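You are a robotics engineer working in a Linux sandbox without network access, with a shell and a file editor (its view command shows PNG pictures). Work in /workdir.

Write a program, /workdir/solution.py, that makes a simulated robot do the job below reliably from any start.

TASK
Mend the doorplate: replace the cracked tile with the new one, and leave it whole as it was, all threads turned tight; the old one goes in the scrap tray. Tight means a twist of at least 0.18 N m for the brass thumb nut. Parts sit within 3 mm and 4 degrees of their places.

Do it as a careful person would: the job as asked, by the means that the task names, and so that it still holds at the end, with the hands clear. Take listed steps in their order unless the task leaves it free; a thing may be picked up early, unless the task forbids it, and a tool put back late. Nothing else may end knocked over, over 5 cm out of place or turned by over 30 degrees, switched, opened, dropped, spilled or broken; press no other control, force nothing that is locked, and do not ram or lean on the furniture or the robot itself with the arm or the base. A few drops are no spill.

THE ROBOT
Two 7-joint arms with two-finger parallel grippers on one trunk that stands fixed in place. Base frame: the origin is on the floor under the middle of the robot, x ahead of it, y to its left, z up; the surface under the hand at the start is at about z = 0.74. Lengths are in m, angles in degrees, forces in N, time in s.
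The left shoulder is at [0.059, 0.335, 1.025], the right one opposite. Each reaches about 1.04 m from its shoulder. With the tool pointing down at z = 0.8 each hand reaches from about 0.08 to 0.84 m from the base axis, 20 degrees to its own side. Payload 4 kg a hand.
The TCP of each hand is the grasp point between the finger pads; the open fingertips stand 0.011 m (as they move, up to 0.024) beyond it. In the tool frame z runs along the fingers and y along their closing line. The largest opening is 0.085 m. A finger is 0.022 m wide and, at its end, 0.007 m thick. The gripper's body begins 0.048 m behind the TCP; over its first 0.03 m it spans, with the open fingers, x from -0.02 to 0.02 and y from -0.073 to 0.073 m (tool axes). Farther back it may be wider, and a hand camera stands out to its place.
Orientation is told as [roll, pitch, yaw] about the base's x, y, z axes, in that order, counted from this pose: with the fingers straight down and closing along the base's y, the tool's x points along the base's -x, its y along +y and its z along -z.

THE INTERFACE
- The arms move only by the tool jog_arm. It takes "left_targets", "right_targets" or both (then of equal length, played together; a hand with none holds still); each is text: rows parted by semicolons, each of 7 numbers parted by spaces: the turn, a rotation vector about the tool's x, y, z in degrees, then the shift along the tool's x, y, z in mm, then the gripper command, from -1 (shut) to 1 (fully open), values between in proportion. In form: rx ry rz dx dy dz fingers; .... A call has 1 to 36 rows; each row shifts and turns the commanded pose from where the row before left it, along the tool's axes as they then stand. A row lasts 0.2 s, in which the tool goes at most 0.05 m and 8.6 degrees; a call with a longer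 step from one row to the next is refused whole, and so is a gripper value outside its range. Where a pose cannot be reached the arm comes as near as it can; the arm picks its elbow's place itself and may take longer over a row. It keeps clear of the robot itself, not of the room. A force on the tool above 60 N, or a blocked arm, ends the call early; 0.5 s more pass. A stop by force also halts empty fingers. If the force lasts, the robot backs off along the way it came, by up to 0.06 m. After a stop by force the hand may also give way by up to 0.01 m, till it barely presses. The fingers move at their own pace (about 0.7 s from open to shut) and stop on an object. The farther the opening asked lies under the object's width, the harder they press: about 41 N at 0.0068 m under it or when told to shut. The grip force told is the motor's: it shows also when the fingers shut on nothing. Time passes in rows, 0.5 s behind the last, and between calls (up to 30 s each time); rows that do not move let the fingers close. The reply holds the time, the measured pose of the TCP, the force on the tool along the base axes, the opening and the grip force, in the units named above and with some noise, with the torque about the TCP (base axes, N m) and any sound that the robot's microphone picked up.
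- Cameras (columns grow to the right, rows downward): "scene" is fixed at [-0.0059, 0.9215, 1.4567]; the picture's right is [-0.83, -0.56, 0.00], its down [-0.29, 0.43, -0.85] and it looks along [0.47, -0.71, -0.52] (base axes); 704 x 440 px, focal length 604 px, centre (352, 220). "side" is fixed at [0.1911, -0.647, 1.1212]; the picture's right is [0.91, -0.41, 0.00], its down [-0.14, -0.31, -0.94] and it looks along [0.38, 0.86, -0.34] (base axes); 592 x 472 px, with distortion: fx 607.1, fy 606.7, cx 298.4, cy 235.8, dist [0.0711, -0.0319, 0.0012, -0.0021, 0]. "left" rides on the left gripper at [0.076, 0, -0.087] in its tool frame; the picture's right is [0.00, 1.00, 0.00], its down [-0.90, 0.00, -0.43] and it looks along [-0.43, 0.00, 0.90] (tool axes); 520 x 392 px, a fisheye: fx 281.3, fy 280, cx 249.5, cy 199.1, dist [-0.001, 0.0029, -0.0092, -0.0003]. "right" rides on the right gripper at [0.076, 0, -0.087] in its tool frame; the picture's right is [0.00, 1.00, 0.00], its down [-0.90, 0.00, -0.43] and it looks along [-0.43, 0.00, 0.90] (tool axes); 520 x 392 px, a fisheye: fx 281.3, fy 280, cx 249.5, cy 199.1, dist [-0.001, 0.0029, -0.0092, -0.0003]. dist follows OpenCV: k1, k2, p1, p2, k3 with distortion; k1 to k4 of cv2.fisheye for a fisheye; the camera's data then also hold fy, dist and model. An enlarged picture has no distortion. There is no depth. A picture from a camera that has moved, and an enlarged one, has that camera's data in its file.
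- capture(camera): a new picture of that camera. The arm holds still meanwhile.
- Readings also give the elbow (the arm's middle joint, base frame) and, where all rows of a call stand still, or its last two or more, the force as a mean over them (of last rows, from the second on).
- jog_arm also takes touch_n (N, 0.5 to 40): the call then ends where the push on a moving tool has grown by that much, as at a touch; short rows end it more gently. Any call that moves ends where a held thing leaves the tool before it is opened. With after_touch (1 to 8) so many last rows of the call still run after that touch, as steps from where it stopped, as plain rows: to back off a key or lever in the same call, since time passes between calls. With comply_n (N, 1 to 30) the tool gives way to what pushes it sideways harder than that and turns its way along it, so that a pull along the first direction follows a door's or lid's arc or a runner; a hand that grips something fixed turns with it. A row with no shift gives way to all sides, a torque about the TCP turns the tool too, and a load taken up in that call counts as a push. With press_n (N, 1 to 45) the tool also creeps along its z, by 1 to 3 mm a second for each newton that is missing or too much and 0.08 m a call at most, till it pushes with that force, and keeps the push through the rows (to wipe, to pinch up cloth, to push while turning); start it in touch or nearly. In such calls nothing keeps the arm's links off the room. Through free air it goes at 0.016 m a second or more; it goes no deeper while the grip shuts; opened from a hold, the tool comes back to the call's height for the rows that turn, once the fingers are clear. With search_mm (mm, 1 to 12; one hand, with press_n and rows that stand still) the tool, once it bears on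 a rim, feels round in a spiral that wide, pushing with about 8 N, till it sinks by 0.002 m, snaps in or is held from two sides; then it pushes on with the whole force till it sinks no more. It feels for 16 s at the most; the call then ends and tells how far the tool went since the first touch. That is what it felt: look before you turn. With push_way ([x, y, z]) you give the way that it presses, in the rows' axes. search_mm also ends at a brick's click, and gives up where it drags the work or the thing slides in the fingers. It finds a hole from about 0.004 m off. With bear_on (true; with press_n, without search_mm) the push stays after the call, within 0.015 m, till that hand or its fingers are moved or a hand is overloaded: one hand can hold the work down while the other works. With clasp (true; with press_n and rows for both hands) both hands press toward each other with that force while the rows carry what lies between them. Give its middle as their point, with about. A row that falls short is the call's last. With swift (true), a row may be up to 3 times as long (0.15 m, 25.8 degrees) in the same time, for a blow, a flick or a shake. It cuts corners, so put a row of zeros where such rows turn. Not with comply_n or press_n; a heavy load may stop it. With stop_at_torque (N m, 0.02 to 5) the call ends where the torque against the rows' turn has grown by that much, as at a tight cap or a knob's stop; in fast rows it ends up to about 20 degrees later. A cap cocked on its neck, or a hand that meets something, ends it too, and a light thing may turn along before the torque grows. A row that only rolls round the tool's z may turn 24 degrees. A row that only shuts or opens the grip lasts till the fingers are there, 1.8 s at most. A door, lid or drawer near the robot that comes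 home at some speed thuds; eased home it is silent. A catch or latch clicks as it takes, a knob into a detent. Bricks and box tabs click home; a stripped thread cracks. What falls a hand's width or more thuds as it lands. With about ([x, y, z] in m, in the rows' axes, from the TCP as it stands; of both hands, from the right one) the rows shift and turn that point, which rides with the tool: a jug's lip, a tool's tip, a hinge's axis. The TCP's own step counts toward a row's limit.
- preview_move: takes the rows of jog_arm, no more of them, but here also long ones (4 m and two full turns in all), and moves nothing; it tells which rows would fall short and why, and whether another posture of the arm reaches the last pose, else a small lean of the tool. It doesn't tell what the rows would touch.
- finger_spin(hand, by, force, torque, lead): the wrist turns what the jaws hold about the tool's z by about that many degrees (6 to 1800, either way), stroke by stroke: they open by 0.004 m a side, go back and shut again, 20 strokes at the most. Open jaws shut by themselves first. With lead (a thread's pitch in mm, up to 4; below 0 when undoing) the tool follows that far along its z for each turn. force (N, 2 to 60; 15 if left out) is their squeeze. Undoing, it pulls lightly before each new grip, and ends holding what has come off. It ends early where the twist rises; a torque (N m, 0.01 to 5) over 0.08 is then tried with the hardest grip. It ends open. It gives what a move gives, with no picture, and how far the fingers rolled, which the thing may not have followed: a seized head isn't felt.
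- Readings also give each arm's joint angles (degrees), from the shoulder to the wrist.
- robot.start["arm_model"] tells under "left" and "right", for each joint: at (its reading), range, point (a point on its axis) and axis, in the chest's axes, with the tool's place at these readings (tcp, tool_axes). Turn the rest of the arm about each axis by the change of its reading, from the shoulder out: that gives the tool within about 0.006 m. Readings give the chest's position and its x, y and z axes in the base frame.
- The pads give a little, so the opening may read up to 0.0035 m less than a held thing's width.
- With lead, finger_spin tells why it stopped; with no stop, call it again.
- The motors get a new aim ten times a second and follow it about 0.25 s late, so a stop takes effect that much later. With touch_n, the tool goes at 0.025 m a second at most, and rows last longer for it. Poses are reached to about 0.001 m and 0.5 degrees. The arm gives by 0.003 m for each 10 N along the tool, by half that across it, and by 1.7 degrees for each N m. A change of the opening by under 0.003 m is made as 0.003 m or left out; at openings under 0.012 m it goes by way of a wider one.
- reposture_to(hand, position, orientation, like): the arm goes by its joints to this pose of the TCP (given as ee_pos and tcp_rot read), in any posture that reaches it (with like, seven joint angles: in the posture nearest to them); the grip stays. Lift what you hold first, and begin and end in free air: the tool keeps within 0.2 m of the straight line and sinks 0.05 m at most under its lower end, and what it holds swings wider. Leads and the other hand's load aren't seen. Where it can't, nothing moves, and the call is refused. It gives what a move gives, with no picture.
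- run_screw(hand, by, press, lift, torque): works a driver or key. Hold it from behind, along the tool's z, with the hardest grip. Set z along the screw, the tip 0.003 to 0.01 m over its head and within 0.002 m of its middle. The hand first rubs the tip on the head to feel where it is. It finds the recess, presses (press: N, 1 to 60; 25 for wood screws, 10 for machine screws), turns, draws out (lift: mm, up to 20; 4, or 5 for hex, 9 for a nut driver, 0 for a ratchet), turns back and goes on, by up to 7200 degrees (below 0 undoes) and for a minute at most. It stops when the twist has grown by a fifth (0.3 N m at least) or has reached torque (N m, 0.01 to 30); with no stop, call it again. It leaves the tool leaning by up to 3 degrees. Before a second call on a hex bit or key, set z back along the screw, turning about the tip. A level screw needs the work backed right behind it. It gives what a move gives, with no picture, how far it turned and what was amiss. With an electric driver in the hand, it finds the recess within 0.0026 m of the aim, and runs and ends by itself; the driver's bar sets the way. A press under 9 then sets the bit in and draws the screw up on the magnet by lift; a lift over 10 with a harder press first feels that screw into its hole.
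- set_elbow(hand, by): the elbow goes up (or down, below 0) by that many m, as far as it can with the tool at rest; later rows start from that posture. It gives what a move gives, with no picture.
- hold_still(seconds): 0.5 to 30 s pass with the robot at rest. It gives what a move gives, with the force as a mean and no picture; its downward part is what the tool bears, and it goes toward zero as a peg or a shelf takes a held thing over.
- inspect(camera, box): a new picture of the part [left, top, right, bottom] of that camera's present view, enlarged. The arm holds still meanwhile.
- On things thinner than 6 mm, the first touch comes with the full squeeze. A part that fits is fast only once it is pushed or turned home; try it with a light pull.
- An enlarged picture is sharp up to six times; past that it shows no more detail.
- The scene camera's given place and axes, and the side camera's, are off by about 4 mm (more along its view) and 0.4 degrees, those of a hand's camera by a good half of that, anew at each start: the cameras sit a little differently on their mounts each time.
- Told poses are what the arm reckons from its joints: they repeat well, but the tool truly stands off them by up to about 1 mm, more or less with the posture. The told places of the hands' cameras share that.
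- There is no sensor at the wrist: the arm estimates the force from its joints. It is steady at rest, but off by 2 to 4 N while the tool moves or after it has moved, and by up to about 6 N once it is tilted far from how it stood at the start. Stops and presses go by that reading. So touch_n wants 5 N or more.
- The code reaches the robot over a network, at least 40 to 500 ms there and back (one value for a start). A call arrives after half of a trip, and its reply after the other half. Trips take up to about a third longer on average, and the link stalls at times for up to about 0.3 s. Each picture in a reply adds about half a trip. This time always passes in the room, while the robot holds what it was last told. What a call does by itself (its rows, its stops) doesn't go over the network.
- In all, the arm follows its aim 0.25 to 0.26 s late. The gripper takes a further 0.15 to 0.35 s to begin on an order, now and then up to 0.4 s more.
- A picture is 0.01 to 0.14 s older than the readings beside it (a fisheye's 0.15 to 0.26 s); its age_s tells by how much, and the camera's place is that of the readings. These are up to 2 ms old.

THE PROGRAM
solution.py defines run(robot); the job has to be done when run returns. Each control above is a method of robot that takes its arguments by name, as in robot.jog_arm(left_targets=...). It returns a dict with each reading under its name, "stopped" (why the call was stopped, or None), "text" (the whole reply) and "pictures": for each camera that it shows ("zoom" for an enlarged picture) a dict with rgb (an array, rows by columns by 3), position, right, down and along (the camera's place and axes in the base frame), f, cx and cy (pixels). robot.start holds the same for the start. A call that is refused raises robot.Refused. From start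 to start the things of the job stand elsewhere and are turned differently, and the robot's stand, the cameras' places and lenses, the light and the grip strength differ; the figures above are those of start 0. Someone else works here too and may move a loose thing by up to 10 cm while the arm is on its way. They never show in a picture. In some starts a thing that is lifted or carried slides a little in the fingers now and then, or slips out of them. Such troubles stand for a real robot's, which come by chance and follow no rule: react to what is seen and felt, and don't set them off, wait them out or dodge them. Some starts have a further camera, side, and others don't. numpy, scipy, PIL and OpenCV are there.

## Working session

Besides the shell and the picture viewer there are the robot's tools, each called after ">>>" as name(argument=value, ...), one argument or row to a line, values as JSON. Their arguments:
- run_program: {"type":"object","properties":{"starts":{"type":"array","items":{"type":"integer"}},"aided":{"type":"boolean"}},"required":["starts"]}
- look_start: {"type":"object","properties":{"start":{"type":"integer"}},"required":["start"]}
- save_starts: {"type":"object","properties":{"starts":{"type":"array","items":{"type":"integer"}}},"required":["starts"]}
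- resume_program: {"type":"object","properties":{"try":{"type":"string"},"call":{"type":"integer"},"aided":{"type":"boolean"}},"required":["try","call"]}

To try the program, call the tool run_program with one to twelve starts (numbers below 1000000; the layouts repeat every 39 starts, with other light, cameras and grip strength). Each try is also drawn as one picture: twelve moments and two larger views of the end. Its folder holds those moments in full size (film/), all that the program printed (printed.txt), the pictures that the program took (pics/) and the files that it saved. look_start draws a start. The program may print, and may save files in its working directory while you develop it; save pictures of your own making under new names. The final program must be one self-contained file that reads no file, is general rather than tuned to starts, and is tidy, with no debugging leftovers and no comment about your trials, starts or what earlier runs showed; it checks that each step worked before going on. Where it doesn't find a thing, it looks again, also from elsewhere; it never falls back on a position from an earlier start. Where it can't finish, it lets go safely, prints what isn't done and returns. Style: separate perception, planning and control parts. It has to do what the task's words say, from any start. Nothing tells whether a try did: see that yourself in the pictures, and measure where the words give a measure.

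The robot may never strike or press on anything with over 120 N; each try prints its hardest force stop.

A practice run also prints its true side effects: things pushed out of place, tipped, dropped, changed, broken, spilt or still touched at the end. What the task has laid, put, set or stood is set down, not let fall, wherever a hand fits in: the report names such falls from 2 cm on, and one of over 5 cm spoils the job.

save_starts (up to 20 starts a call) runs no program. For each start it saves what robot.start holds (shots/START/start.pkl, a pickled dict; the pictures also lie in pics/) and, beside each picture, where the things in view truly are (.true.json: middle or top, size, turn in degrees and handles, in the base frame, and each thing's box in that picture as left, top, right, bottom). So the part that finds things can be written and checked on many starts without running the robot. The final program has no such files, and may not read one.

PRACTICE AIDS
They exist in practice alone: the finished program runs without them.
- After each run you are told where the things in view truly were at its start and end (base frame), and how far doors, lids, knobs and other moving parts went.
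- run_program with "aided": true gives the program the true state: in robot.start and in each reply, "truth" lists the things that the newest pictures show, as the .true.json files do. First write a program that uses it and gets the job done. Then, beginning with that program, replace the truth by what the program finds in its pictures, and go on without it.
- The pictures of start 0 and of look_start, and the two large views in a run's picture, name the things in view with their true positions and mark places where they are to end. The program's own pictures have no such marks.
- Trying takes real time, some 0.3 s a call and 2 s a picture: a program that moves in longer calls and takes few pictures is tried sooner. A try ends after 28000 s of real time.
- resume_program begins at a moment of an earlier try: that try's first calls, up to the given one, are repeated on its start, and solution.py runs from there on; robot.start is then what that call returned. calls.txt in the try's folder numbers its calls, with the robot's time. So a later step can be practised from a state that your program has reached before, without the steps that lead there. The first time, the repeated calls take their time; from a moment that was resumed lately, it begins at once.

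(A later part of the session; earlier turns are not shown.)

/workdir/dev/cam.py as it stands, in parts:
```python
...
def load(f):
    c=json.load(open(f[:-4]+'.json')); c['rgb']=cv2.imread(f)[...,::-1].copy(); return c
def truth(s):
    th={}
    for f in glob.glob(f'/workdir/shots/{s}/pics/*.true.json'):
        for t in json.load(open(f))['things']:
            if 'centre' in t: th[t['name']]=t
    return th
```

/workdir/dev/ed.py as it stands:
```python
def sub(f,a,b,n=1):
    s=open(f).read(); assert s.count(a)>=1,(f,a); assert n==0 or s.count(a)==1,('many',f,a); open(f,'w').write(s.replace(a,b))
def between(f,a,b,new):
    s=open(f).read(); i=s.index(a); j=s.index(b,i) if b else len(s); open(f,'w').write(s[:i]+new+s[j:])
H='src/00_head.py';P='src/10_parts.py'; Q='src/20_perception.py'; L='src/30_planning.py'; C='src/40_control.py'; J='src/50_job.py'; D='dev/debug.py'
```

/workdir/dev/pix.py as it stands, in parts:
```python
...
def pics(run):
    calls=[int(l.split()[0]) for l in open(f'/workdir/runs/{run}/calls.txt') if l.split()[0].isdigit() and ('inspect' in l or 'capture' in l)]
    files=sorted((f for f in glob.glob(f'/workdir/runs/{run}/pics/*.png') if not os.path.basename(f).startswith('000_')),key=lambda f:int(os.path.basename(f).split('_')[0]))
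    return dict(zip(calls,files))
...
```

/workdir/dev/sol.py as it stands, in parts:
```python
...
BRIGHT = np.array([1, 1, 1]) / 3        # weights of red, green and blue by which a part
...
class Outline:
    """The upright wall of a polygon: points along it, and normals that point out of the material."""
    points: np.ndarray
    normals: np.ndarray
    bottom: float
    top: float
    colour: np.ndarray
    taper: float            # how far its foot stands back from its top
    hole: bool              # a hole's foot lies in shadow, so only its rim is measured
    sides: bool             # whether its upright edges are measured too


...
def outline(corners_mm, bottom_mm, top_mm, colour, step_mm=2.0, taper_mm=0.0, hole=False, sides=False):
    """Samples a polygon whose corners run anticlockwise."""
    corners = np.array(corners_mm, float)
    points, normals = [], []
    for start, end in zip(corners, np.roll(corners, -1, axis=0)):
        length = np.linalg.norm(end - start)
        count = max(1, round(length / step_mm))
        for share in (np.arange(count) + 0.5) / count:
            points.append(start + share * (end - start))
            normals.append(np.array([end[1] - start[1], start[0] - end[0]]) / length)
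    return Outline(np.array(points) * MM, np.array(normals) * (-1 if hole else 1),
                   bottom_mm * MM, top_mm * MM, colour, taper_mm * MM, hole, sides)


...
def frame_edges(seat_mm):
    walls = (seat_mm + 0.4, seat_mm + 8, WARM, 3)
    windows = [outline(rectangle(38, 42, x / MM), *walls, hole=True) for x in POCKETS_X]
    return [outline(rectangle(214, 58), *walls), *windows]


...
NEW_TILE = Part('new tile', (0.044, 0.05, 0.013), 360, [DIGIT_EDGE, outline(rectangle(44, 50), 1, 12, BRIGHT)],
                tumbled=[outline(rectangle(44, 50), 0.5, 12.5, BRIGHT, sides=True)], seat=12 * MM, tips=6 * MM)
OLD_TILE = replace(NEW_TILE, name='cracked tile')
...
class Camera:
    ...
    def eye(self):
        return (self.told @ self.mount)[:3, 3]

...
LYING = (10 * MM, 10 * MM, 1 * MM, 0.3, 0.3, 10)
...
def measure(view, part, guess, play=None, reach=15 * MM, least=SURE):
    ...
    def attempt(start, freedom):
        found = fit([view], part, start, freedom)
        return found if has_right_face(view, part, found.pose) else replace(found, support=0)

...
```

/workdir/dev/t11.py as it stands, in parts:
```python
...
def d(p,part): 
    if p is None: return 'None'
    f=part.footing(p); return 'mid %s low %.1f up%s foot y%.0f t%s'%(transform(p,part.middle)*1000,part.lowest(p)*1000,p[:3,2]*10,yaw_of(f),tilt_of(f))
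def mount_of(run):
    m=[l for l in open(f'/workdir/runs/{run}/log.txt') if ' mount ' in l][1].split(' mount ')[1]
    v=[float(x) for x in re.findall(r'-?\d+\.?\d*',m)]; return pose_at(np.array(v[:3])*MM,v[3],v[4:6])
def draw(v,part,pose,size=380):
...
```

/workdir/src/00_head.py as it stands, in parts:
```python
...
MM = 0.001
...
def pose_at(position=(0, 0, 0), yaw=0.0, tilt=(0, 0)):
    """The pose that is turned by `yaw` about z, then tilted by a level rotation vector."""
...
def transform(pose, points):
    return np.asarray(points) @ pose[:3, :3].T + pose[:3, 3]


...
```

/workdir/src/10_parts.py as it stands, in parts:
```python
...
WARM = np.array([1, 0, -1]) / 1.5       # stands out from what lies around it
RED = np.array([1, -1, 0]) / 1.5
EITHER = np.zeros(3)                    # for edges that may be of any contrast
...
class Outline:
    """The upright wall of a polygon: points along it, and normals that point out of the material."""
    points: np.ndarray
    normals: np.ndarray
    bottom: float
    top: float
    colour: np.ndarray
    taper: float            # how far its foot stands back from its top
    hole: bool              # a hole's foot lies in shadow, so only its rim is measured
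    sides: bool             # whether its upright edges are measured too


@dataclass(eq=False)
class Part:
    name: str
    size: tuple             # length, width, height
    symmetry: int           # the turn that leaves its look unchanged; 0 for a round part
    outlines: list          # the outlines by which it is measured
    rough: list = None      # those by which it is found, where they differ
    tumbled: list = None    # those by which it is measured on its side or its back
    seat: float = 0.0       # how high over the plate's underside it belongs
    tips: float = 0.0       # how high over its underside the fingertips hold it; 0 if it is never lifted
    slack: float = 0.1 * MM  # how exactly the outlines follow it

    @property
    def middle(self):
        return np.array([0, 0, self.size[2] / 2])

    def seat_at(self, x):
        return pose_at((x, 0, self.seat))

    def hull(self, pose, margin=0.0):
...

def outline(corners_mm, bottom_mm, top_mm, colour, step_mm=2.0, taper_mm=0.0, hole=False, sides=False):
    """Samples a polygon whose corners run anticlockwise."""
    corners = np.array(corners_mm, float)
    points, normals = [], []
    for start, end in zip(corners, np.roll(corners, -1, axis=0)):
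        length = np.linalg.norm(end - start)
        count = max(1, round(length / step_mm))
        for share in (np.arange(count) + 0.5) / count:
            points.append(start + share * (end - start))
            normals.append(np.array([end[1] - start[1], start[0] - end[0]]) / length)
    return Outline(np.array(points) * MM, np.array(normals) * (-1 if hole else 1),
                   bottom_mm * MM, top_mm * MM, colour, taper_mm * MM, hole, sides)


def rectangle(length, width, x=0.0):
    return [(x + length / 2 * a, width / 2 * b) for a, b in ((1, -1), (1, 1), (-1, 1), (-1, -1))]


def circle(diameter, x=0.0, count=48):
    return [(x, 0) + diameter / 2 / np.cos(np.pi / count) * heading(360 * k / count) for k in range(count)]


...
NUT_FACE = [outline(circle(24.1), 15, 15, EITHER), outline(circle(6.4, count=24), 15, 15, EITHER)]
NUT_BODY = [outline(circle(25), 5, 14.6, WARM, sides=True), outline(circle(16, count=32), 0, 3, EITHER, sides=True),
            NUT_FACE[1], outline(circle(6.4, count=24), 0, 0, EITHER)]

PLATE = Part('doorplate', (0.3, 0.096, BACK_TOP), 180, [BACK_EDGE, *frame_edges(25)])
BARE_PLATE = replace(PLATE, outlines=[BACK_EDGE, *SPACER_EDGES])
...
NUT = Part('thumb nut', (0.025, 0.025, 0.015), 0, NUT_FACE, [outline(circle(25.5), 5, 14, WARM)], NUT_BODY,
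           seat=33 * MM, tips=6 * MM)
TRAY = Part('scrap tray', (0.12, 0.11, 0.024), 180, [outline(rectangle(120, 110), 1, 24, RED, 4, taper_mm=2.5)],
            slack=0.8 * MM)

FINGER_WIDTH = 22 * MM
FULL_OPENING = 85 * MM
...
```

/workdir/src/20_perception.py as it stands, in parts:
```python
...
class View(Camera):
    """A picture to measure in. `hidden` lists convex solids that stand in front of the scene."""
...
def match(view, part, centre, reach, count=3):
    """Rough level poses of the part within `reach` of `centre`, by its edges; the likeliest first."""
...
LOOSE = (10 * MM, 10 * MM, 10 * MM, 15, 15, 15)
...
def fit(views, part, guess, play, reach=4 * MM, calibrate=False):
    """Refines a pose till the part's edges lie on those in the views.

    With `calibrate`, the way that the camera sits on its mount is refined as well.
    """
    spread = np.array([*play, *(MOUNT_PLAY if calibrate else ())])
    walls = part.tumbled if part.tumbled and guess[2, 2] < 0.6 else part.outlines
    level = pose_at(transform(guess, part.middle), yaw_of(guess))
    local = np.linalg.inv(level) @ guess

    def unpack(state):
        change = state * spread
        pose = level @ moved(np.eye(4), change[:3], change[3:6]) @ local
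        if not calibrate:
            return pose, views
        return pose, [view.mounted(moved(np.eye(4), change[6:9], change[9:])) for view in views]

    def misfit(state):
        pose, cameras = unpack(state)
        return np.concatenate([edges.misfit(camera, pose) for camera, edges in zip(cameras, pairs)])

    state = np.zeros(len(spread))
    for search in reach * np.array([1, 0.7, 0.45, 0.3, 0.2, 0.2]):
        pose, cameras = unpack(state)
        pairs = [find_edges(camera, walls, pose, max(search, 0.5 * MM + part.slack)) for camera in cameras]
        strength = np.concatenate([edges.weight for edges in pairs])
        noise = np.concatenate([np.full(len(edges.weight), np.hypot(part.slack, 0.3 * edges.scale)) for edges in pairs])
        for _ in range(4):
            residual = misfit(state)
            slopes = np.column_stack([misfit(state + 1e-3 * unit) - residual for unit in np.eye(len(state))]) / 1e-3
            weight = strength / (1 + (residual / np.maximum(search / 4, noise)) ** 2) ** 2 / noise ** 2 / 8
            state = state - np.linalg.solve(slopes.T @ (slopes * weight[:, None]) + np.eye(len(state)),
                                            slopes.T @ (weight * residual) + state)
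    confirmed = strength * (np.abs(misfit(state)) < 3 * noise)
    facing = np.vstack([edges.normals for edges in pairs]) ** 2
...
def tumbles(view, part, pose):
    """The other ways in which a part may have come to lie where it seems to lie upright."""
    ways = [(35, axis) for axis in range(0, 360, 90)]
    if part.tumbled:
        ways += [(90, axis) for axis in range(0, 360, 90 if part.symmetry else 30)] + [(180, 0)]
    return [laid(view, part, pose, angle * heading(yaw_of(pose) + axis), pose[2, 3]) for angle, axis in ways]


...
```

```bash
cd /workdir; cat src/[012]*.py > dev/sol.py; python3 dev/t11.py
```

```text
16_start17/pics/366_zoom.png 0.5s mid [400.4  23.3 752.5] low 740.0 up[-7.  -7.1 -0. ] foot y45 t[ 0. -0.]
      0.64 mid [400.4  23.3 752.5] low 740.0 up[-7.  -7.1 -0. ] foot y45 t[ 0. -0.]
      0.50 mid [399.   22.8 753.9] low 740.3 up[-7.5 -6.4  1.7] foot y40 t[-6.3  7.4]
      0.48 mid [395.4  20.7 757.9] low 743.3 up[3.3 7.5 5.8] foot y-114 t[ 32.4 -14.2]
      0.40 mid [398.2  21.9 753.8] low 740.5 up[6.1 7.8 1.3] foot y-128 t[ 5.7 -4.5]
      0.37 mid [399.3  19.7 749.4] low 736.4 up[ 0.1 -5.3  8.5] foot y2 t[32.2  0.4]
16_start17/pics/375_zoom.png 0.5s None
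      0.50 mid [397.9  20.6 753.5] low 740.9 up[ 6.9  7.3 -0.1] foot y-133 t[-0.5  0.4]
      0.49 mid [398.2  20.5 752.2] low 739.6 up[ 6.9  7.2 -0. ] foot y-134 t[-0.1  0.1]
      0.47 mid [399.2  19.1 744.3] low 730.4 up[3.6 5.5 7.5] foot y-2 t[-34.6  22.6]
      0.46 mid [398.   21.3 755.6] low 742.4 up[6.2 7.8 1. ] foot y-128 t[ 4.7 -3.7]
      0.37 mid [397.1  21.2 753.2] low 740.2 up[ 7.2 -6.9 -0.8] foot y136 t[3.1 3.2]
16_start17/pics/382_zoom.png 0.4s mid [401.4  22.4 752.4] low 739.9 up[-7.  -7.1 -0. ] foot y45 t[ 0.1 -0.1]
      0.68 mid [401.4  22.4 752.4] low 739.9 up[-7.  -7.1 -0. ] foot y45 t[ 0.1 -0.1]
      0.66 mid [401.3  22.2 751.8] low 739.1 up[-7.  -7.1 -0.3] foot y46 t[ 1. -1.]
      0.65 mid [401.3  22.1 751.5] low 738.8 up[-7.  -7.2 -0.2] foot y46 t[ 1. -1.]
      0.49 mid [402.3  24.5 752.3] low 744.3 up[ 0.1 -0.4 10. ] foot y-3 t[2.2 0.5]
      0.45 mid [401.7  23.3 751.6] low 739.5 up[-3.1 -2.8  9.1] foot y5 t[ 16.6 -18.6]
16_start17/pics/384_zoom.png 0.4s None
      0.49 mid [403.8  25.2 767.2] low 753.9 up[6.9 7.1 1.1] foot y-134 t[ 4.4 -4.3]
      0.47 mid [402.8  24.1 763.7] low 750.4 up[7.  7.1 1.2] foot y-134 t[ 4.9 -4.8]
      0.31 mid [401.5  22.9 760. ] low 750.0 up[ 0.3 -2.1 -9.8] foot y-174 t[-12.2  -1.7]
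      0.31 mid [403.2  23.1 758.6] low 748.1 up[-2.5  0.5  9.7] foot y1 t[ -2.8 -14.8]
      0.25 mid [404.2  26.  768. ] low 755.5 up[6.4 7.7 0. ] foot y-130 t[ 0. -0.]
```

View /workdir/pics/m1.png

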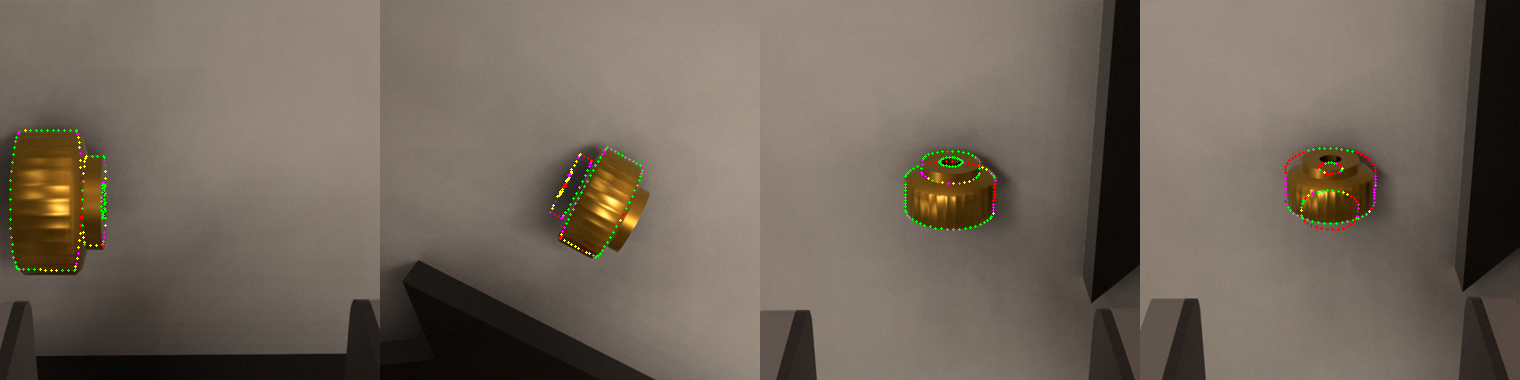

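```bash
cd /workdir; cat > dev/t12.py <<'E'
from t11 import *
run='016_start17'; M=mount_of(run); P=pics(run)
ims=[]
for c in (320,329,336,338):
    v=View(load(P[c]),M)
    tr=pose_at((.401,.023,.7525))@pose_at(yaw=45)@pose_at(tilt=(0,-90))@pose_at(-NUT.middle)
    o=fit([v],NUT,tr,LOOSE); print(c,'%.2f'%o.support,d(o.pose,NUT)); ims.append(draw(v,NUT,o.pose))
    m=match(v,NUT,np.array([.401,.023,.74]),15*MM,2); print([(round(s,2),p[:3,3]*1000) for s,p in m])
    for s in tumbles(v,NUT,m[0][1])[4:]:
        if s[:3,2]@tr[:3,2]>0.8:
            o=fit([v],NUT,s,LOOSE); print('    ',d(s,NUT),'-> %.2f'%o.support,d(o.pose,NUT))
cv2.imwrite('/workdir/pics/m1.png',np.hstack(ims))
E
cd dev; python3 t12.py
```

```text
320 0.61 mid [400.   24.  754.1] low 741.6 up[-7.  -7.1  0.1] foot y45 t[-0.4  0.3]
[(np.float32(0.46), array([399.,  19., 740.])), (np.float32(0.23), array([398.,  33., 740.]))]
     mid [397.8  21.2 752.5] low 740.0 up[-8.7 -5.  -0. ] foot y30 t[ 0. -0.] -> 0.52 mid [399.   22.8 753.9] low 740.3 up[-7.5 -6.4  1.7] foot y41 t[-6.5  7.5]
     mid [397.8  21.2 752.5] low 740.0 up[-5.  -8.7  0. ] foot y60 t[0. 0.] -> 0.23 mid [402.4  16.  740.6] low 727.4 up[-5.5 -8.3  0.9] foot y57 t[-4.5  3. ]
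329 0.68 mid [402.5  23.  745.7] low 733.1 up[-6.8 -7.3  0. ] foot y47 t[-0.1  0.1]
[(np.float32(0.41), array([399.,  20., 740.])), (np.float32(0.26), array([397.,  33., 740.]))]
     mid [397.7  20.8 752.5] low 740.0 up[-8.7 -5.  -0. ] foot y30 t[ 0. -0.] -> 0.19 mid [402.6  19.1 738.4] low 725.7 up[-9.2 -3.8  0.3] foot y23 t[-0.6  1.5]
     mid [397.7  20.8 752.5] low 740.0 up[-5.  -8.7  0. ] foot y60 t[0. 0.] -> 0.20 mid [399.1  20.7 750. ] low 737.1 up[-4.9 -8.7  0.5] foot y60 t[-2.7  1.5]
336 0.65 mid [401.3  22.2 751.8] low 739.1 up[-7.  -7.1 -0.2] foot y46 t[ 1. -1.]
[(np.float32(0.59), array([399.,  20., 740.])), (np.float32(0.19), array([389.,  29., 740.]))]
     mid [400.5  21.7 752.5] low 740.0 up[-8.7 -5.  -0. ] foot y30 t[ 0. -0.] -> 0.66 mid [401.5  22.4 752.3] low 739.6 up[-7.  -7.1 -0.2] foot y46 t[ 1. -1.]
     mid [400.5  21.7 752.5] low 740.0 up[-5.  -8.7  0. ] foot y60 t[0. 0.] -> 0.67 mid [401.5  22.4 752.3] low 739.7 up[-7.  -7.1 -0.3] foot y46 t[ 1.1 -1.1]
338 0.71 mid [401.5  22.4 752.4] low 739.7 up[-7.  -7.1 -0.2] foot y46 t[ 1.  -0.9]
[(np.float32(0.59), array([399.,  20., 740.])), (np.float32(0.19), array([389.,  29., 740.]))]
     mid [400.5  21.7 752.5] low 740.0 up[-8.7 -5.  -0. ] foot y30 t[ 0. -0.] -> 0.67 mid [401.3  22.2 751.7] low 739.0 up[-7.  -7.2 -0.2] foot y46 t[ 0.9 -0.9]
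     mid [400.5  21.7 752.5] low 740.0 up[-5.  -8.7  0. ] foot y60 t[0. 0.] -> 0.65 mid [401.2  22.  751.3] low 738.6 up[-6.9 -7.2 -0.2] foot y46 t[ 1. -1.]
```

View /workdir/pics/m1.png

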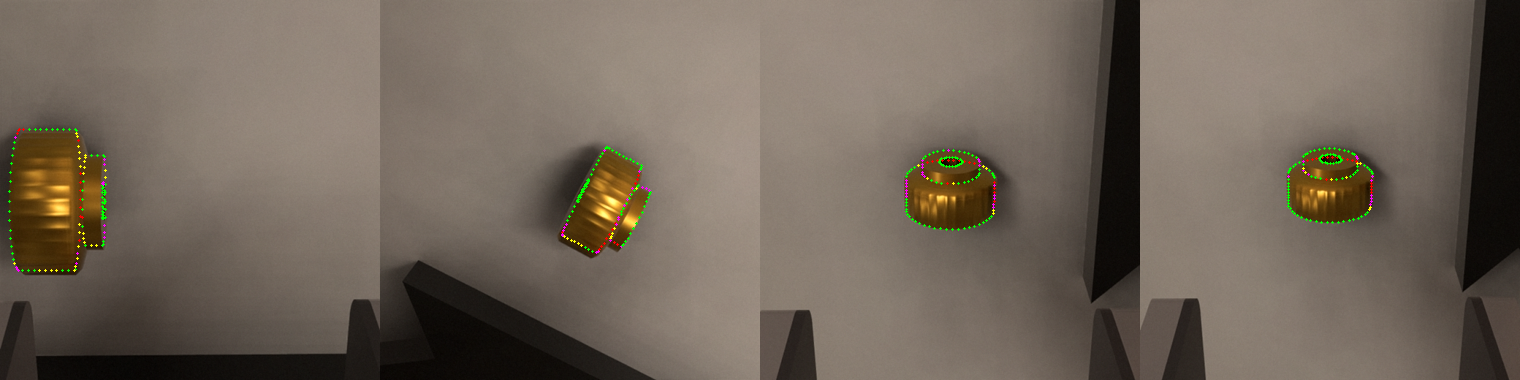

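```bash
cd /workdir; cat > /tmp/e.py <<'E'
import sys; sys.path.insert(0,'dev')
from ed import *
sub(P,"""    sides: bool             # whether its upright edges are measured too
""","""    sides: bool             # whether its upright edges are measured too
    slack: float            # how exactly it follows the part
""")
sub(P,"""    slack: float = 0.1 * MM  # how exactly the outlines follow it
""","")
sub(P,"taper_mm=0.0, hole=False, sides=False):","taper_mm=0.0, hole=False, sides=False, slack_mm=0.1):")
sub(P,"colour, taper_mm * MM, hole, sides)","colour, taper_mm * MM, hole, sides, slack_mm * MM)")
between(P,"NUT_BODY = ","PLATE = Part","""NUT_BODY = [outline(circle(25.3), 5.2, 14.4, WARM, sides=True, slack_mm=0.2), outline(circle(16), 0, 0, EITHER),
            NUT_FACE[1], outline(circle(6.4, count=24), 0, 0, EITHER)]

""")
between(P,"TRAY = Part","FINGER_WIDTH","""TRAY = Part('scrap tray', (0.12, 0.11, 0.024), 180,
            [outline(rectangle(120, 110), 1, 24, RED, 4, taper_mm=2.5, slack_mm=0.8)])

""")
sub(Q,"""    level = pose_at(transform(guess""","""    slack = max(wall.slack for wall in walls)
    level = pose_at(transform(guess""")
sub(Q,"part.slack","slack",0)
E
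python3 /tmp/e.py; sed -i 's/np.hypot(part.slack,/np.hypot(max(w.slack for w in walls),/' dev/t11.py; grep -n "def silhouette(" -A22 src/20_perception.py
```

```text
164:def silhouette(wall, eye):
165-    """Yields the stretches of a wall that outline it for this eye: points, ways along and ways out of the material."""
166-    if wall.top == wall.bottom and (eye[2] > wall.top) != (wall.top > 0):
167-        return
168-    up = np.array([0, 0, 1])
169-    points, normals = (np.pad(values, ((0, 0), (0, 1))) for values in (wall.points, wall.normals))
170-    tangents = np.cross(up, normals)
171-    facing = np.sum((eye - points) * normals, 1) > 0
172-    rim = facing != (eye[2] > wall.top)
173-    yield points[rim] + wall.top * up, tangents[rim], normals[rim] + up
174-    if not wall.hole:
175-        foot = facing != (eye[2] < wall.bottom)
176-        yield points[foot] - wall.taper * normals[foot] + wall.bottom * up, tangents[foot], normals[foot] - up
177-    if wall.sides and abs(eye[2]) < 1.5 * np.linalg.norm(eye[:2]):
178-        heights = np.arange(wall.bottom + 1 * MM, wall.top - 0.5 * MM, 1 * MM)[:, None]
179-        for k in np.flatnonzero(facing != np.roll(facing, 1)):
180-            ways = np.tile([up, (normals[k] + normals[k - 1]) / 2], (len(heights), 1, 1))
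181-            yield (points[k] + points[k - 1]) / 2 + heights * up, ways[:, 0], ways[:, 1]
182-
183-
184-def find_edges(view, walls, pose, reach):
185-    """Looks up to `reach` to both sides of the walls' silhouette for an edge of the right contrast."""
186-    eye = transform(np.linalg.inv(pose), view.eye)
```

```bash
cd /workdir; cat > /tmp/e.py <<'E'
import sys; sys.path.insert(0,'dev')
from ed import *
sub(P,"""    hole: bool              # a hole's foot lies in shadow, so only its rim is measured
    sides: bool             # whether its upright edges are measured too
""","""    edges: tuple            # which of its edges show
""")
sub(P,"def outline(corners_mm, bottom_mm, top_mm, colour, step_mm=2.0, taper_mm=0.0, hole=False, sides=False, slack_mm=0.1):\n    \"\"\"Samples a polygon whose corners run anticlockwise.\"\"\"",
"def outline(corners_mm, bottom_mm, top_mm, colour, step_mm=2.0, taper_mm=0.0, edges=('rim', 'foot'), slack_mm=0.1):\n    \"\"\"Samples a polygon whose corners run anticlockwise round material, or clockwise round a hole.\"\"\"")
sub(P,"""np.array(normals) * (-1 if hole else 1),
                   bottom_mm * MM, top_mm * MM, colour, taper_mm * MM, hole, sides, slack_mm * MM)""","""np.array(normals), bottom_mm * MM, top_mm * MM, colour,
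                   taper_mm * MM, edges, slack_mm * MM)""")
sub(P,"outline(rectangle(38, 42, x / MM), *walls, hole=True)","outline(rectangle(38, 42, x / MM)[::-1], *walls, edges=('rim',))")
between(P,"NUT_BODY = ","PLATE = Part","""NUT_BODY = [outline(circle(25.3), 5.2, 14.4, WARM, edges=('rim', 'foot', 'sides'), slack_mm=0.2),
            outline(circle(16), 0, 2.9, EITHER, edges=('foot', 'sides')),
            NUT_FACE[1], outline(circle(6.4, count=24), 0, 0, EITHER)]
TILE_BODY = [outline(rectangle(44, 50), 0.5, 12.5, BRIGHT, edges=('rim', 'foot', 'sides'), slack_mm=0.2)]

""")
sub(P,"tumbled=[outline(rectangle(44, 50), 0.5, 12.5, BRIGHT, sides=True)]","tumbled=TILE_BODY")
sub(Q,"""    rim = facing != (eye[2] > wall.top)
    yield points[rim] + wall.top * up, tangents[rim], normals[rim] + up
    if not wall.hole:
""","""    if 'rim' in wall.edges:
        rim = facing != (eye[2] > wall.top)
        yield points[rim] + wall.top * up, tangents[rim], normals[rim] + up
    if 'foot' in wall.edges:
""")
sub(Q,"if wall.sides and","if 'sides' in wall.edges and")
sub(Q,"""        found = fit([view], part, start, freedom)
""","""        if freedom is LOOSE:
            start = fit([view], part, start, (*LYING[:5], 20), 7 * MM).pose
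        found = fit([view], part, start, freedom)
""")
E
python3 /tmp/e.py; cat src/[012]*.py > dev/sol.py; cd dev; python3 t11.py; python3 t12.py | grep -v '^   '
```

```text
16_start17/pics/366_zoom.png 1.1s mid [400.5  22.9 751.9] low 739.4 up[-6.9 -7.2 -0. ] foot y46 t[ 0. -0.]
      0.74 mid [400.8  22.5 750.8] low 738.1 up[-6.9 -7.2 -0.2] foot y46 t[ 0.7 -0.7]
      0.74 mid [400.8  22.5 750.8] low 738.1 up[-6.9 -7.2 -0.2] foot y46 t[ 0.7 -0.7]
      0.73 mid [400.5  22.9 751.8] low 739.3 up[-7.  -7.2 -0. ] foot y46 t[ 0. -0.]
      0.73 mid [400.5  22.9 751.9] low 739.4 up[-6.9 -7.2 -0. ] foot y46 t[ 0. -0.]
      0.73 mid [400.5  22.9 751.8] low 739.3 up[-7.  -7.2 -0. ] foot y46 t[ 0. -0.]
16_start17/pics/375_zoom.png 0.9s mid [401.2  23.3 751.9] low 739.3 up[-6.9 -7.3 -0. ] foot y47 t[ 0. -0.]
      0.78 mid [401.2  23.3 751.9] low 739.3 up[-6.9 -7.3 -0. ] foot y47 t[ 0. -0.]
      0.77 mid [401.9  23.1 749.2] low 736.6 up[-6.9 -7.3 -0.1] foot y47 t[ 0.3 -0.3]
      0.71 mid [401.2  23.3 751.8] low 739.3 up[-6.9 -7.3 -0. ] foot y47 t[ 0. -0.]
      0.54 mid [397.3  20.7 756.2] low 743.5 up[ 6.9  7.2 -0.2] foot y-134 t[-1.  1.]
      0.54 mid [397.3  20.8 756.2] low 743.6 up[ 6.9  7.2 -0.2] foot y-134 t[-0.9  0.9]
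16_start17/pics/382_zoom.png 0.9s mid [401.4  22.3 752.3] low 739.8 up[-7.  -7.1 -0. ] foot y46 t[ 0. -0.]
      0.84 mid [401.6  22.5 752.7] low 740.2 up[-7.  -7.2 -0. ] foot y46 t[ 0.1 -0.1]
      0.84 mid [401.6  22.5 752.7] low 740.2 up[-6.9 -7.2 -0. ] foot y46 t[ 0.1 -0.1]
      0.84 mid [402.   22.9 753.9] low 741.2 up[-7.  -7.2 -0.2] foot y46 t[ 0.8 -0.8]
      0.84 mid [402.   22.9 753.9] low 741.2 up[-7.  -7.2 -0.2] foot y46 t[ 0.8 -0.8]
      0.84 mid [401.4  22.3 752.3] low 739.8 up[-7.  -7.1 -0. ] foot y46 t[ 0. -0.]
16_start17/pics/384_zoom.png 0.9s mid [402.7  23.6 756.3] low 743.8 up[-6.9 -7.2 -0. ] foot y46 t[ 0.1 -0.1]
      0.85 mid [402.7  23.6 756.3] low 743.8 up[-6.9 -7.2 -0. ] foot y46 t[ 0.1 -0.1]
      0.62 mid [405.6  27.  767.7] low 755.2 up[-7.  -7.2  0. ] foot y46 t[-0.  0.]
      0.59 mid [405.7  27.  767.9] low 755.4 up[-7.  -7.1  0. ] foot y45 t[-0.  0.]
      0.48 mid [408.   26.4 770.8] low 757.7 up[3.5 9.3 1. ] foot y-111 t[ 5.2 -2. ]
      0.45 mid [405.7  27.3 762.4] low 750.9 up[-2.7 -2.4  9.3] foot y-2 t[ 14.  -15.6]
320 0.75 mid [400.8  22.5 750.8] low 738.2 up[-6.9 -7.2 -0.2] foot y46 t[ 0.7 -0.7]
[(np.float32(0.46), array([399.,  19., 740.])), (np.float32(0.23), array([398.,  33., 740.]))]
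329 0.76 mid [401.3  23.3 751.6] low 738.9 up[-6.9 -7.3 -0.2] foot y47 t[ 0.7 -0.7]
[(np.float32(0.41), array([399.,  20., 740.])), (np.float32(0.26), array([397.,  33., 740.]))]
336 0.83 mid [401.9  22.8 753.8] low 741.2 up[-7.  -7.2 -0.2] foot y46 t[ 0.8 -0.8]
[(np.float32(0.59), array([399.,  20., 740.])), (np.float32(0.19), array([389.,  29., 740.]))]
338 0.83 mid [401.9  22.8 753.7] low 741.0 up[-6.9 -7.2 -0.2] foot y46 t[ 0.7 -0.7]
[(np.float32(0.59), array([399.,  20., 740.])), (np.float32(0.19), array([389.,  29., 740.]))]
```

View /workdir/pics/m1.png

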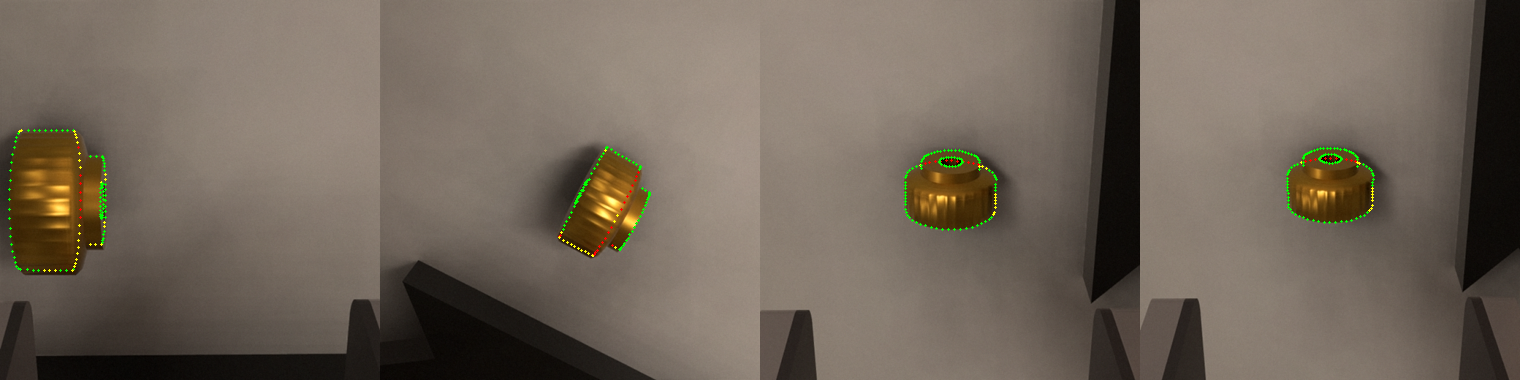

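```bash
cd /workdir; cat dev/laystat.py | head -30; cat > /tmp/s.py <<'E'
import sys; sys.path.insert(0,'/workdir/dev')
from cam import *
for s in range(39):
    t=truth(s)
    if s==0: print(list(t))
    o=[]
    for k in t:
        if any(w in k for w in ('tray','new','back','board')):
            c=np.array(t[k]['centre']); o.append('%s R%.2f L%.2f'%(k[:10],np.hypot(c[0]-.059,c[1]+.335),np.hypot(c[0]-.059,c[1]-.335)))
    print(s,' | '.join(sorted(o)))
E
python3 /tmp/s.py; cat runs/018_start64/printed.txt | tail -30; grep -h "match" runs/017_start*/log.txt | grep -v "r0.55" | awk '{print $4,$5,$6}' | sort | uniq -c
```

```text
import sys; sys.path.insert(0,'dev')
from cam import *
SR=np.array([0.059,-0.335]); SL=np.array([0.059,0.335])
ims=[]
for s in range(39):
    T=truth(s); b=T['doorplate back']; c=np.array(b['centre'][:2]); y=np.radians(b['yaw']); u=np.array([np.cos(y),np.sin(y)]); v=np.array([-u[1],u[0]])
    def rel(n):
        if n not in T: return '      --      '
        d=np.array(T[n]['centre'][:2])-c; return '%5.2f %5.2f %4d'%(d@u,d@v,(T[n]['yaw']-b['yaw']+180)%360-180)
    d=lambda n,S:np.linalg.norm(np.array(T[n]['centre'][:2])-S) if n in T else 0
    print('%2d'%s,'%.2f %5.2f %4d'%(*c,b['yaw']),'R nut %.2f L mid %.2f'%(max(np.linalg.norm(c+k*.091*u-SR) for k in(-1,1)),np.linalg.norm(c-SL)),'| tile R %.2f tilt %2d'%(d('new tile',SR),T['new tile']['tilt'] if 'new tile' in T else -1),rel('new tile'),'| tray R %.2f L %.2f'%(d('scrap tray',SR),d('scrap tray',SL)),rel('scrap tray'),'| leaf',rel('doorplate leaflet'))
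    cam=load(f'shots/{s}/pics/000_scene.png'); im=ortho(cam,0.75,0.1,1.1,-0.65,0.55,0.004); cv2.putText(im,str(s),(5,20),0,0.6,(255,255,0),2); ims.append(im)
for k in range(2):
    a=ims[20*k:20*k+20]; a+= [a[0]*0]*(20-len(a)); cv2.imwrite(f'pics/lay{k}.png',np.vstack([np.hstack(a[i*5:i*5+5]) for i in range(4)])[...,::-1])
['doorplate back', 'new tile', 'number five tile', 'number three tile', 'tile frame', 'brass thumb nut', 'cracked tile', 'scrap tray', 'tile board', 'doorplate leaflet']
0 doorplate  R0.59 L0.57 | new tile R0.44 L0.69 | scrap tray R0.80 L0.50 | tile board R0.53 L0.83
1 doorplate  R0.69 L0.79 | new tile R0.90 L1.00 | scrap tray R0.75 L0.56
2 doorplate  R0.46 L0.56 | new tile R0.44 L0.81 | scrap tray R0.72 L0.49 | tile board R0.52 L0.89
3 doorplate  R0.42 L0.52 | new tile R0.47 L0.76 | scrap tray R0.71 L0.50 | tile board R0.45 L0.86
4 doorplate  R0.56 L0.69 | new tile R0.50 L0.87 | scrap tray R0.74 L0.56
5 doorplate  R0.54 L0.67 | new tile R0.48 L0.86 | scrap tray R0.73 L0.56 | tile board R0.59 L0.98
6 doorplate  R0.50 L0.53 | new tile R0.49 L0.80 | scrap tray R0.77 L0.51 | tile board R0.49 L0.84
7 doorplate  R0.58 L0.65 | new tile R0.59 L0.93 | scrap tray R0.76 L0.54 | tile board R0.57 L0.96
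8 doorplate  R0.61 L0.61 | new tile R0.61 L0.80 | scrap tray R0.83 L0.58 | tile board R0.61 L0.92
9 doorplate  R0.45 L0.48 | new tile R0.51 L0.82 | scrap tray R0.77 L0.48 | tile board R0.51 L0.85
10 doorplate  R0.42 L0.62 | new tile R0.56 L0.91 | scrap tray R0.73 L0.59 | tile board R0.58 L0.97
11 doorplate  R0.44 L0.55 | new tile R0.53 L0.88 | scrap tray R0.72 L0.53 | tile board R0.52 L0.89
12 doorplate  R0.61 L0.56 | new tile R0.54 L0.80 | scrap tray R0.85 L0.55 | tile board R0.57 L0.85
13 doorplate  R0.53 L0.62 | new tile R0.43 L0.78 | scrap tray R0.72 L0.52 | tile board R0.48 L0.90
14 doorplate  R0.54 L0.62 | new tile R0.52 L0.83 | scrap tray R0.76 L0.56 | tile board R0.57 L0.92
15 doorplate  R0.54 L0.67 | new tile R0.49 L0.85 | scrap tray R0.73 L0.55 | tile board R0.56 L0.97
16 doorplate  R0.61 L0.62 | new tile R0.52 L0.81 | scrap tray R0.79 L0.56 | tile board R0.56 L0.90
17 doorplate  R0.61 L0.57 | new tile R0.58 L0.79 | scrap tray R0.89 L0.61 | tile board R0.62 L0.88
18 doorplate  R0.56 L0.70 | new tile R0.51 L0.86 | scrap tray R0.75 L0.62 | tile board R0.62 L0.99
19 doorplate  R0.66 L0.76 | new tile R0.64 L0.97 | scrap tray R0.81 L0.67 | tile board R0.67 L1.03
20 doorplate  R0.58 L0.70 | new tile R0.53 L0.90 | scrap tray R0.77 L0.64 | tile board R0.61 L0.99
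21 doorplate  R0.42 L0.54 | new tile R0.42 L0.80 | scrap tray R0.71 L0.51 | tile board R0.51 L0.90
22 doorplate  R0.58 L0.61 | new tile R0.42 L0.76 | scrap tray R0.77 L0.49 | tile board R0.53 L0.88
23 doorplate  R0.44 L0.63 | new tile R0.44 L0.90 | scrap tray R0.65 L0.55 | tile board R0.55 L0.99
24 doorplate  R0.71 L0.78 | new tile R0.85 L1.00 | scrap tray R0.74 L0.55
25 doorplate  R0.64 L0.74 | new tile R0.91 L1.07 | scrap tray R0.73 L0.56
26 doorplate  R0.62 L0.63 | new tile R0.57 L0.85 | scrap tray R0.81 L0.53 | tile board R0.57 L0.89
27 doorplate  R0.64 L0.74 | new tile R0.89 L1.04 | scrap tray R0.75 L0.55
28 doorplate  R0.56 L0.66 | new tile R0.43 L0.80 | scrap tray R0.72 L0.52 | tile board R0.52 L0.91
29 doorplate  R0.54 L0.55 | new tile R0.44 L0.76 | scrap tray R0.77 L0.49 | tile board R0.52 L0.86
30 doorplate  R0.66 L0.80 | new tile R0.88 L0.99 | scrap tray R0.76 L0.55
31 doorplate  R0.45 L0.65 | new tile R0.43 L0.85 | scrap tray R0.66 L0.57 | tile board R0.54 L1.00
32 doorplate  R0.53 L0.63 | new tile R0.54 L0.89 | scrap tray R0.73 L0.56 | tile board R0.58 L0.96
33 doorplate  R0.57 L0.59 | new tile R0.51 L0.78 | scrap tray R0.78 L0.53 | tile board R0.50 L0.87
34 doorplate  R0.53 L0.66 | new tile R0.47 L0.82 | scrap tray R0.74 L0.56 | tile board R0.56 L0.97
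35 doorplate  R0.52 L0.59 | new tile R0.41 L0.77 | scrap tray R0.71 L0.51 | tile board R0.51 L0.90
36 doorplate  R0.50 L0.59 | new tile R0.45 L0.78 | scrap tray R0.70 L0.50 | tile board R0.52 L0.90
37 doorplate  R0.56 L0.50 | new tile R0.49 L0.71 | scrap tray R0.81 L0.50 | tile board R0.52 L0.83
38 doorplate  R0.55 L0.60 | new tile R0.52 L0.81 | scrap tray R0.84 L0.60 | tile board R0.61 L0.92
right_ee_pos [0.5737, -0.1804, 0.7606]
right_tcp_rot [0.4, -0.2, 151.1]
right_joint angles [53.6, 87.6, 97.4, 88.4, 92.5, -97.6, -173.7]
right_elbow [0.32, 0.0009, 1.0358]
time_s: 673.8
left_ee_pos: [0.3092, 0.3361, 0.995]
left_tcp_rot: [0.0, -0.1, 155.1]
left_ft_force: [0.9, 0.6, -1.9]
left_mean force: [0.96, 0.6, -1.8]
left_ft_torque: [-0.13, 0.28, 0.23]
left_grip_width: 0.064
left_gripper_force: 0.0
left_joint angles: [-41.2, -4.3, -36.2, 119.9, -2.8, 63.7, 31.3]
left_elbow: [0.0291, 0.3121, 1.4442]
right_ee_pos: [0.5739, -0.1803, 0.761]
right_tcp_rot: [0.3, -0.1, 151.1]
right_ft_force: [-0.4, 0.1, 1.5]
right_mean force: [-0.29, 0.11, 1.57]
right_ft_torque: [-0.23, -0.24, 0.28]
right_grip_width: 0.074
right_gripper_force: 0.0
right_joint angles: [53.6, 87.6, 97.4, 88.4, 92.6, -97.5, -173.7]
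right_elbow: [0.32, 0.0009, 1.0358]
chest position: [0.0001, 0.0001, 1.025]
chest axes: [[1.0, 0.0, 0.0], [0.0, 1.0, 0.0], [0.0, 0.0, 1.0]]
right hand would fall short: row 1 (row 1: joint 7 at its end (1 is at the shoulder); short by 0.0 m and 14.0 degrees; another posture of the arm reaches the last pose)
every row is in reach
      3 cracked tile r0.20
      3 doorplate r0.08 0.12[
      1 doorplate r0.08 0.12[565.9
      1 doorplate r0.08 0.12[576.4
      1 doorplate r0.08 0.13[
      2 doorplate r0.08 0.15[
      1 doorplate r0.08 0.15[529.2
      2 doorplate r0.08 0.16[
      1 doorplate r0.08 0.24[450.6
      1 doorplate r0.08 0.28[527.7
      2 doorplate r0.08 0.29[
      1 doorplate r0.08 0.29[565.4
      1 doorplate r0.08 0.30[
      1 doorplate r0.08 0.30[573.1
      1 doorplate r0.08 0.35[
      1 doorplate r0.08 0.44[
      1 doorplate r0.08 0.44[450.2
      1 doorplate r0.08 0.45[
      3 new tile r0.20
      2 scrap tray r0.20
     12 thumb nut r0.20
```

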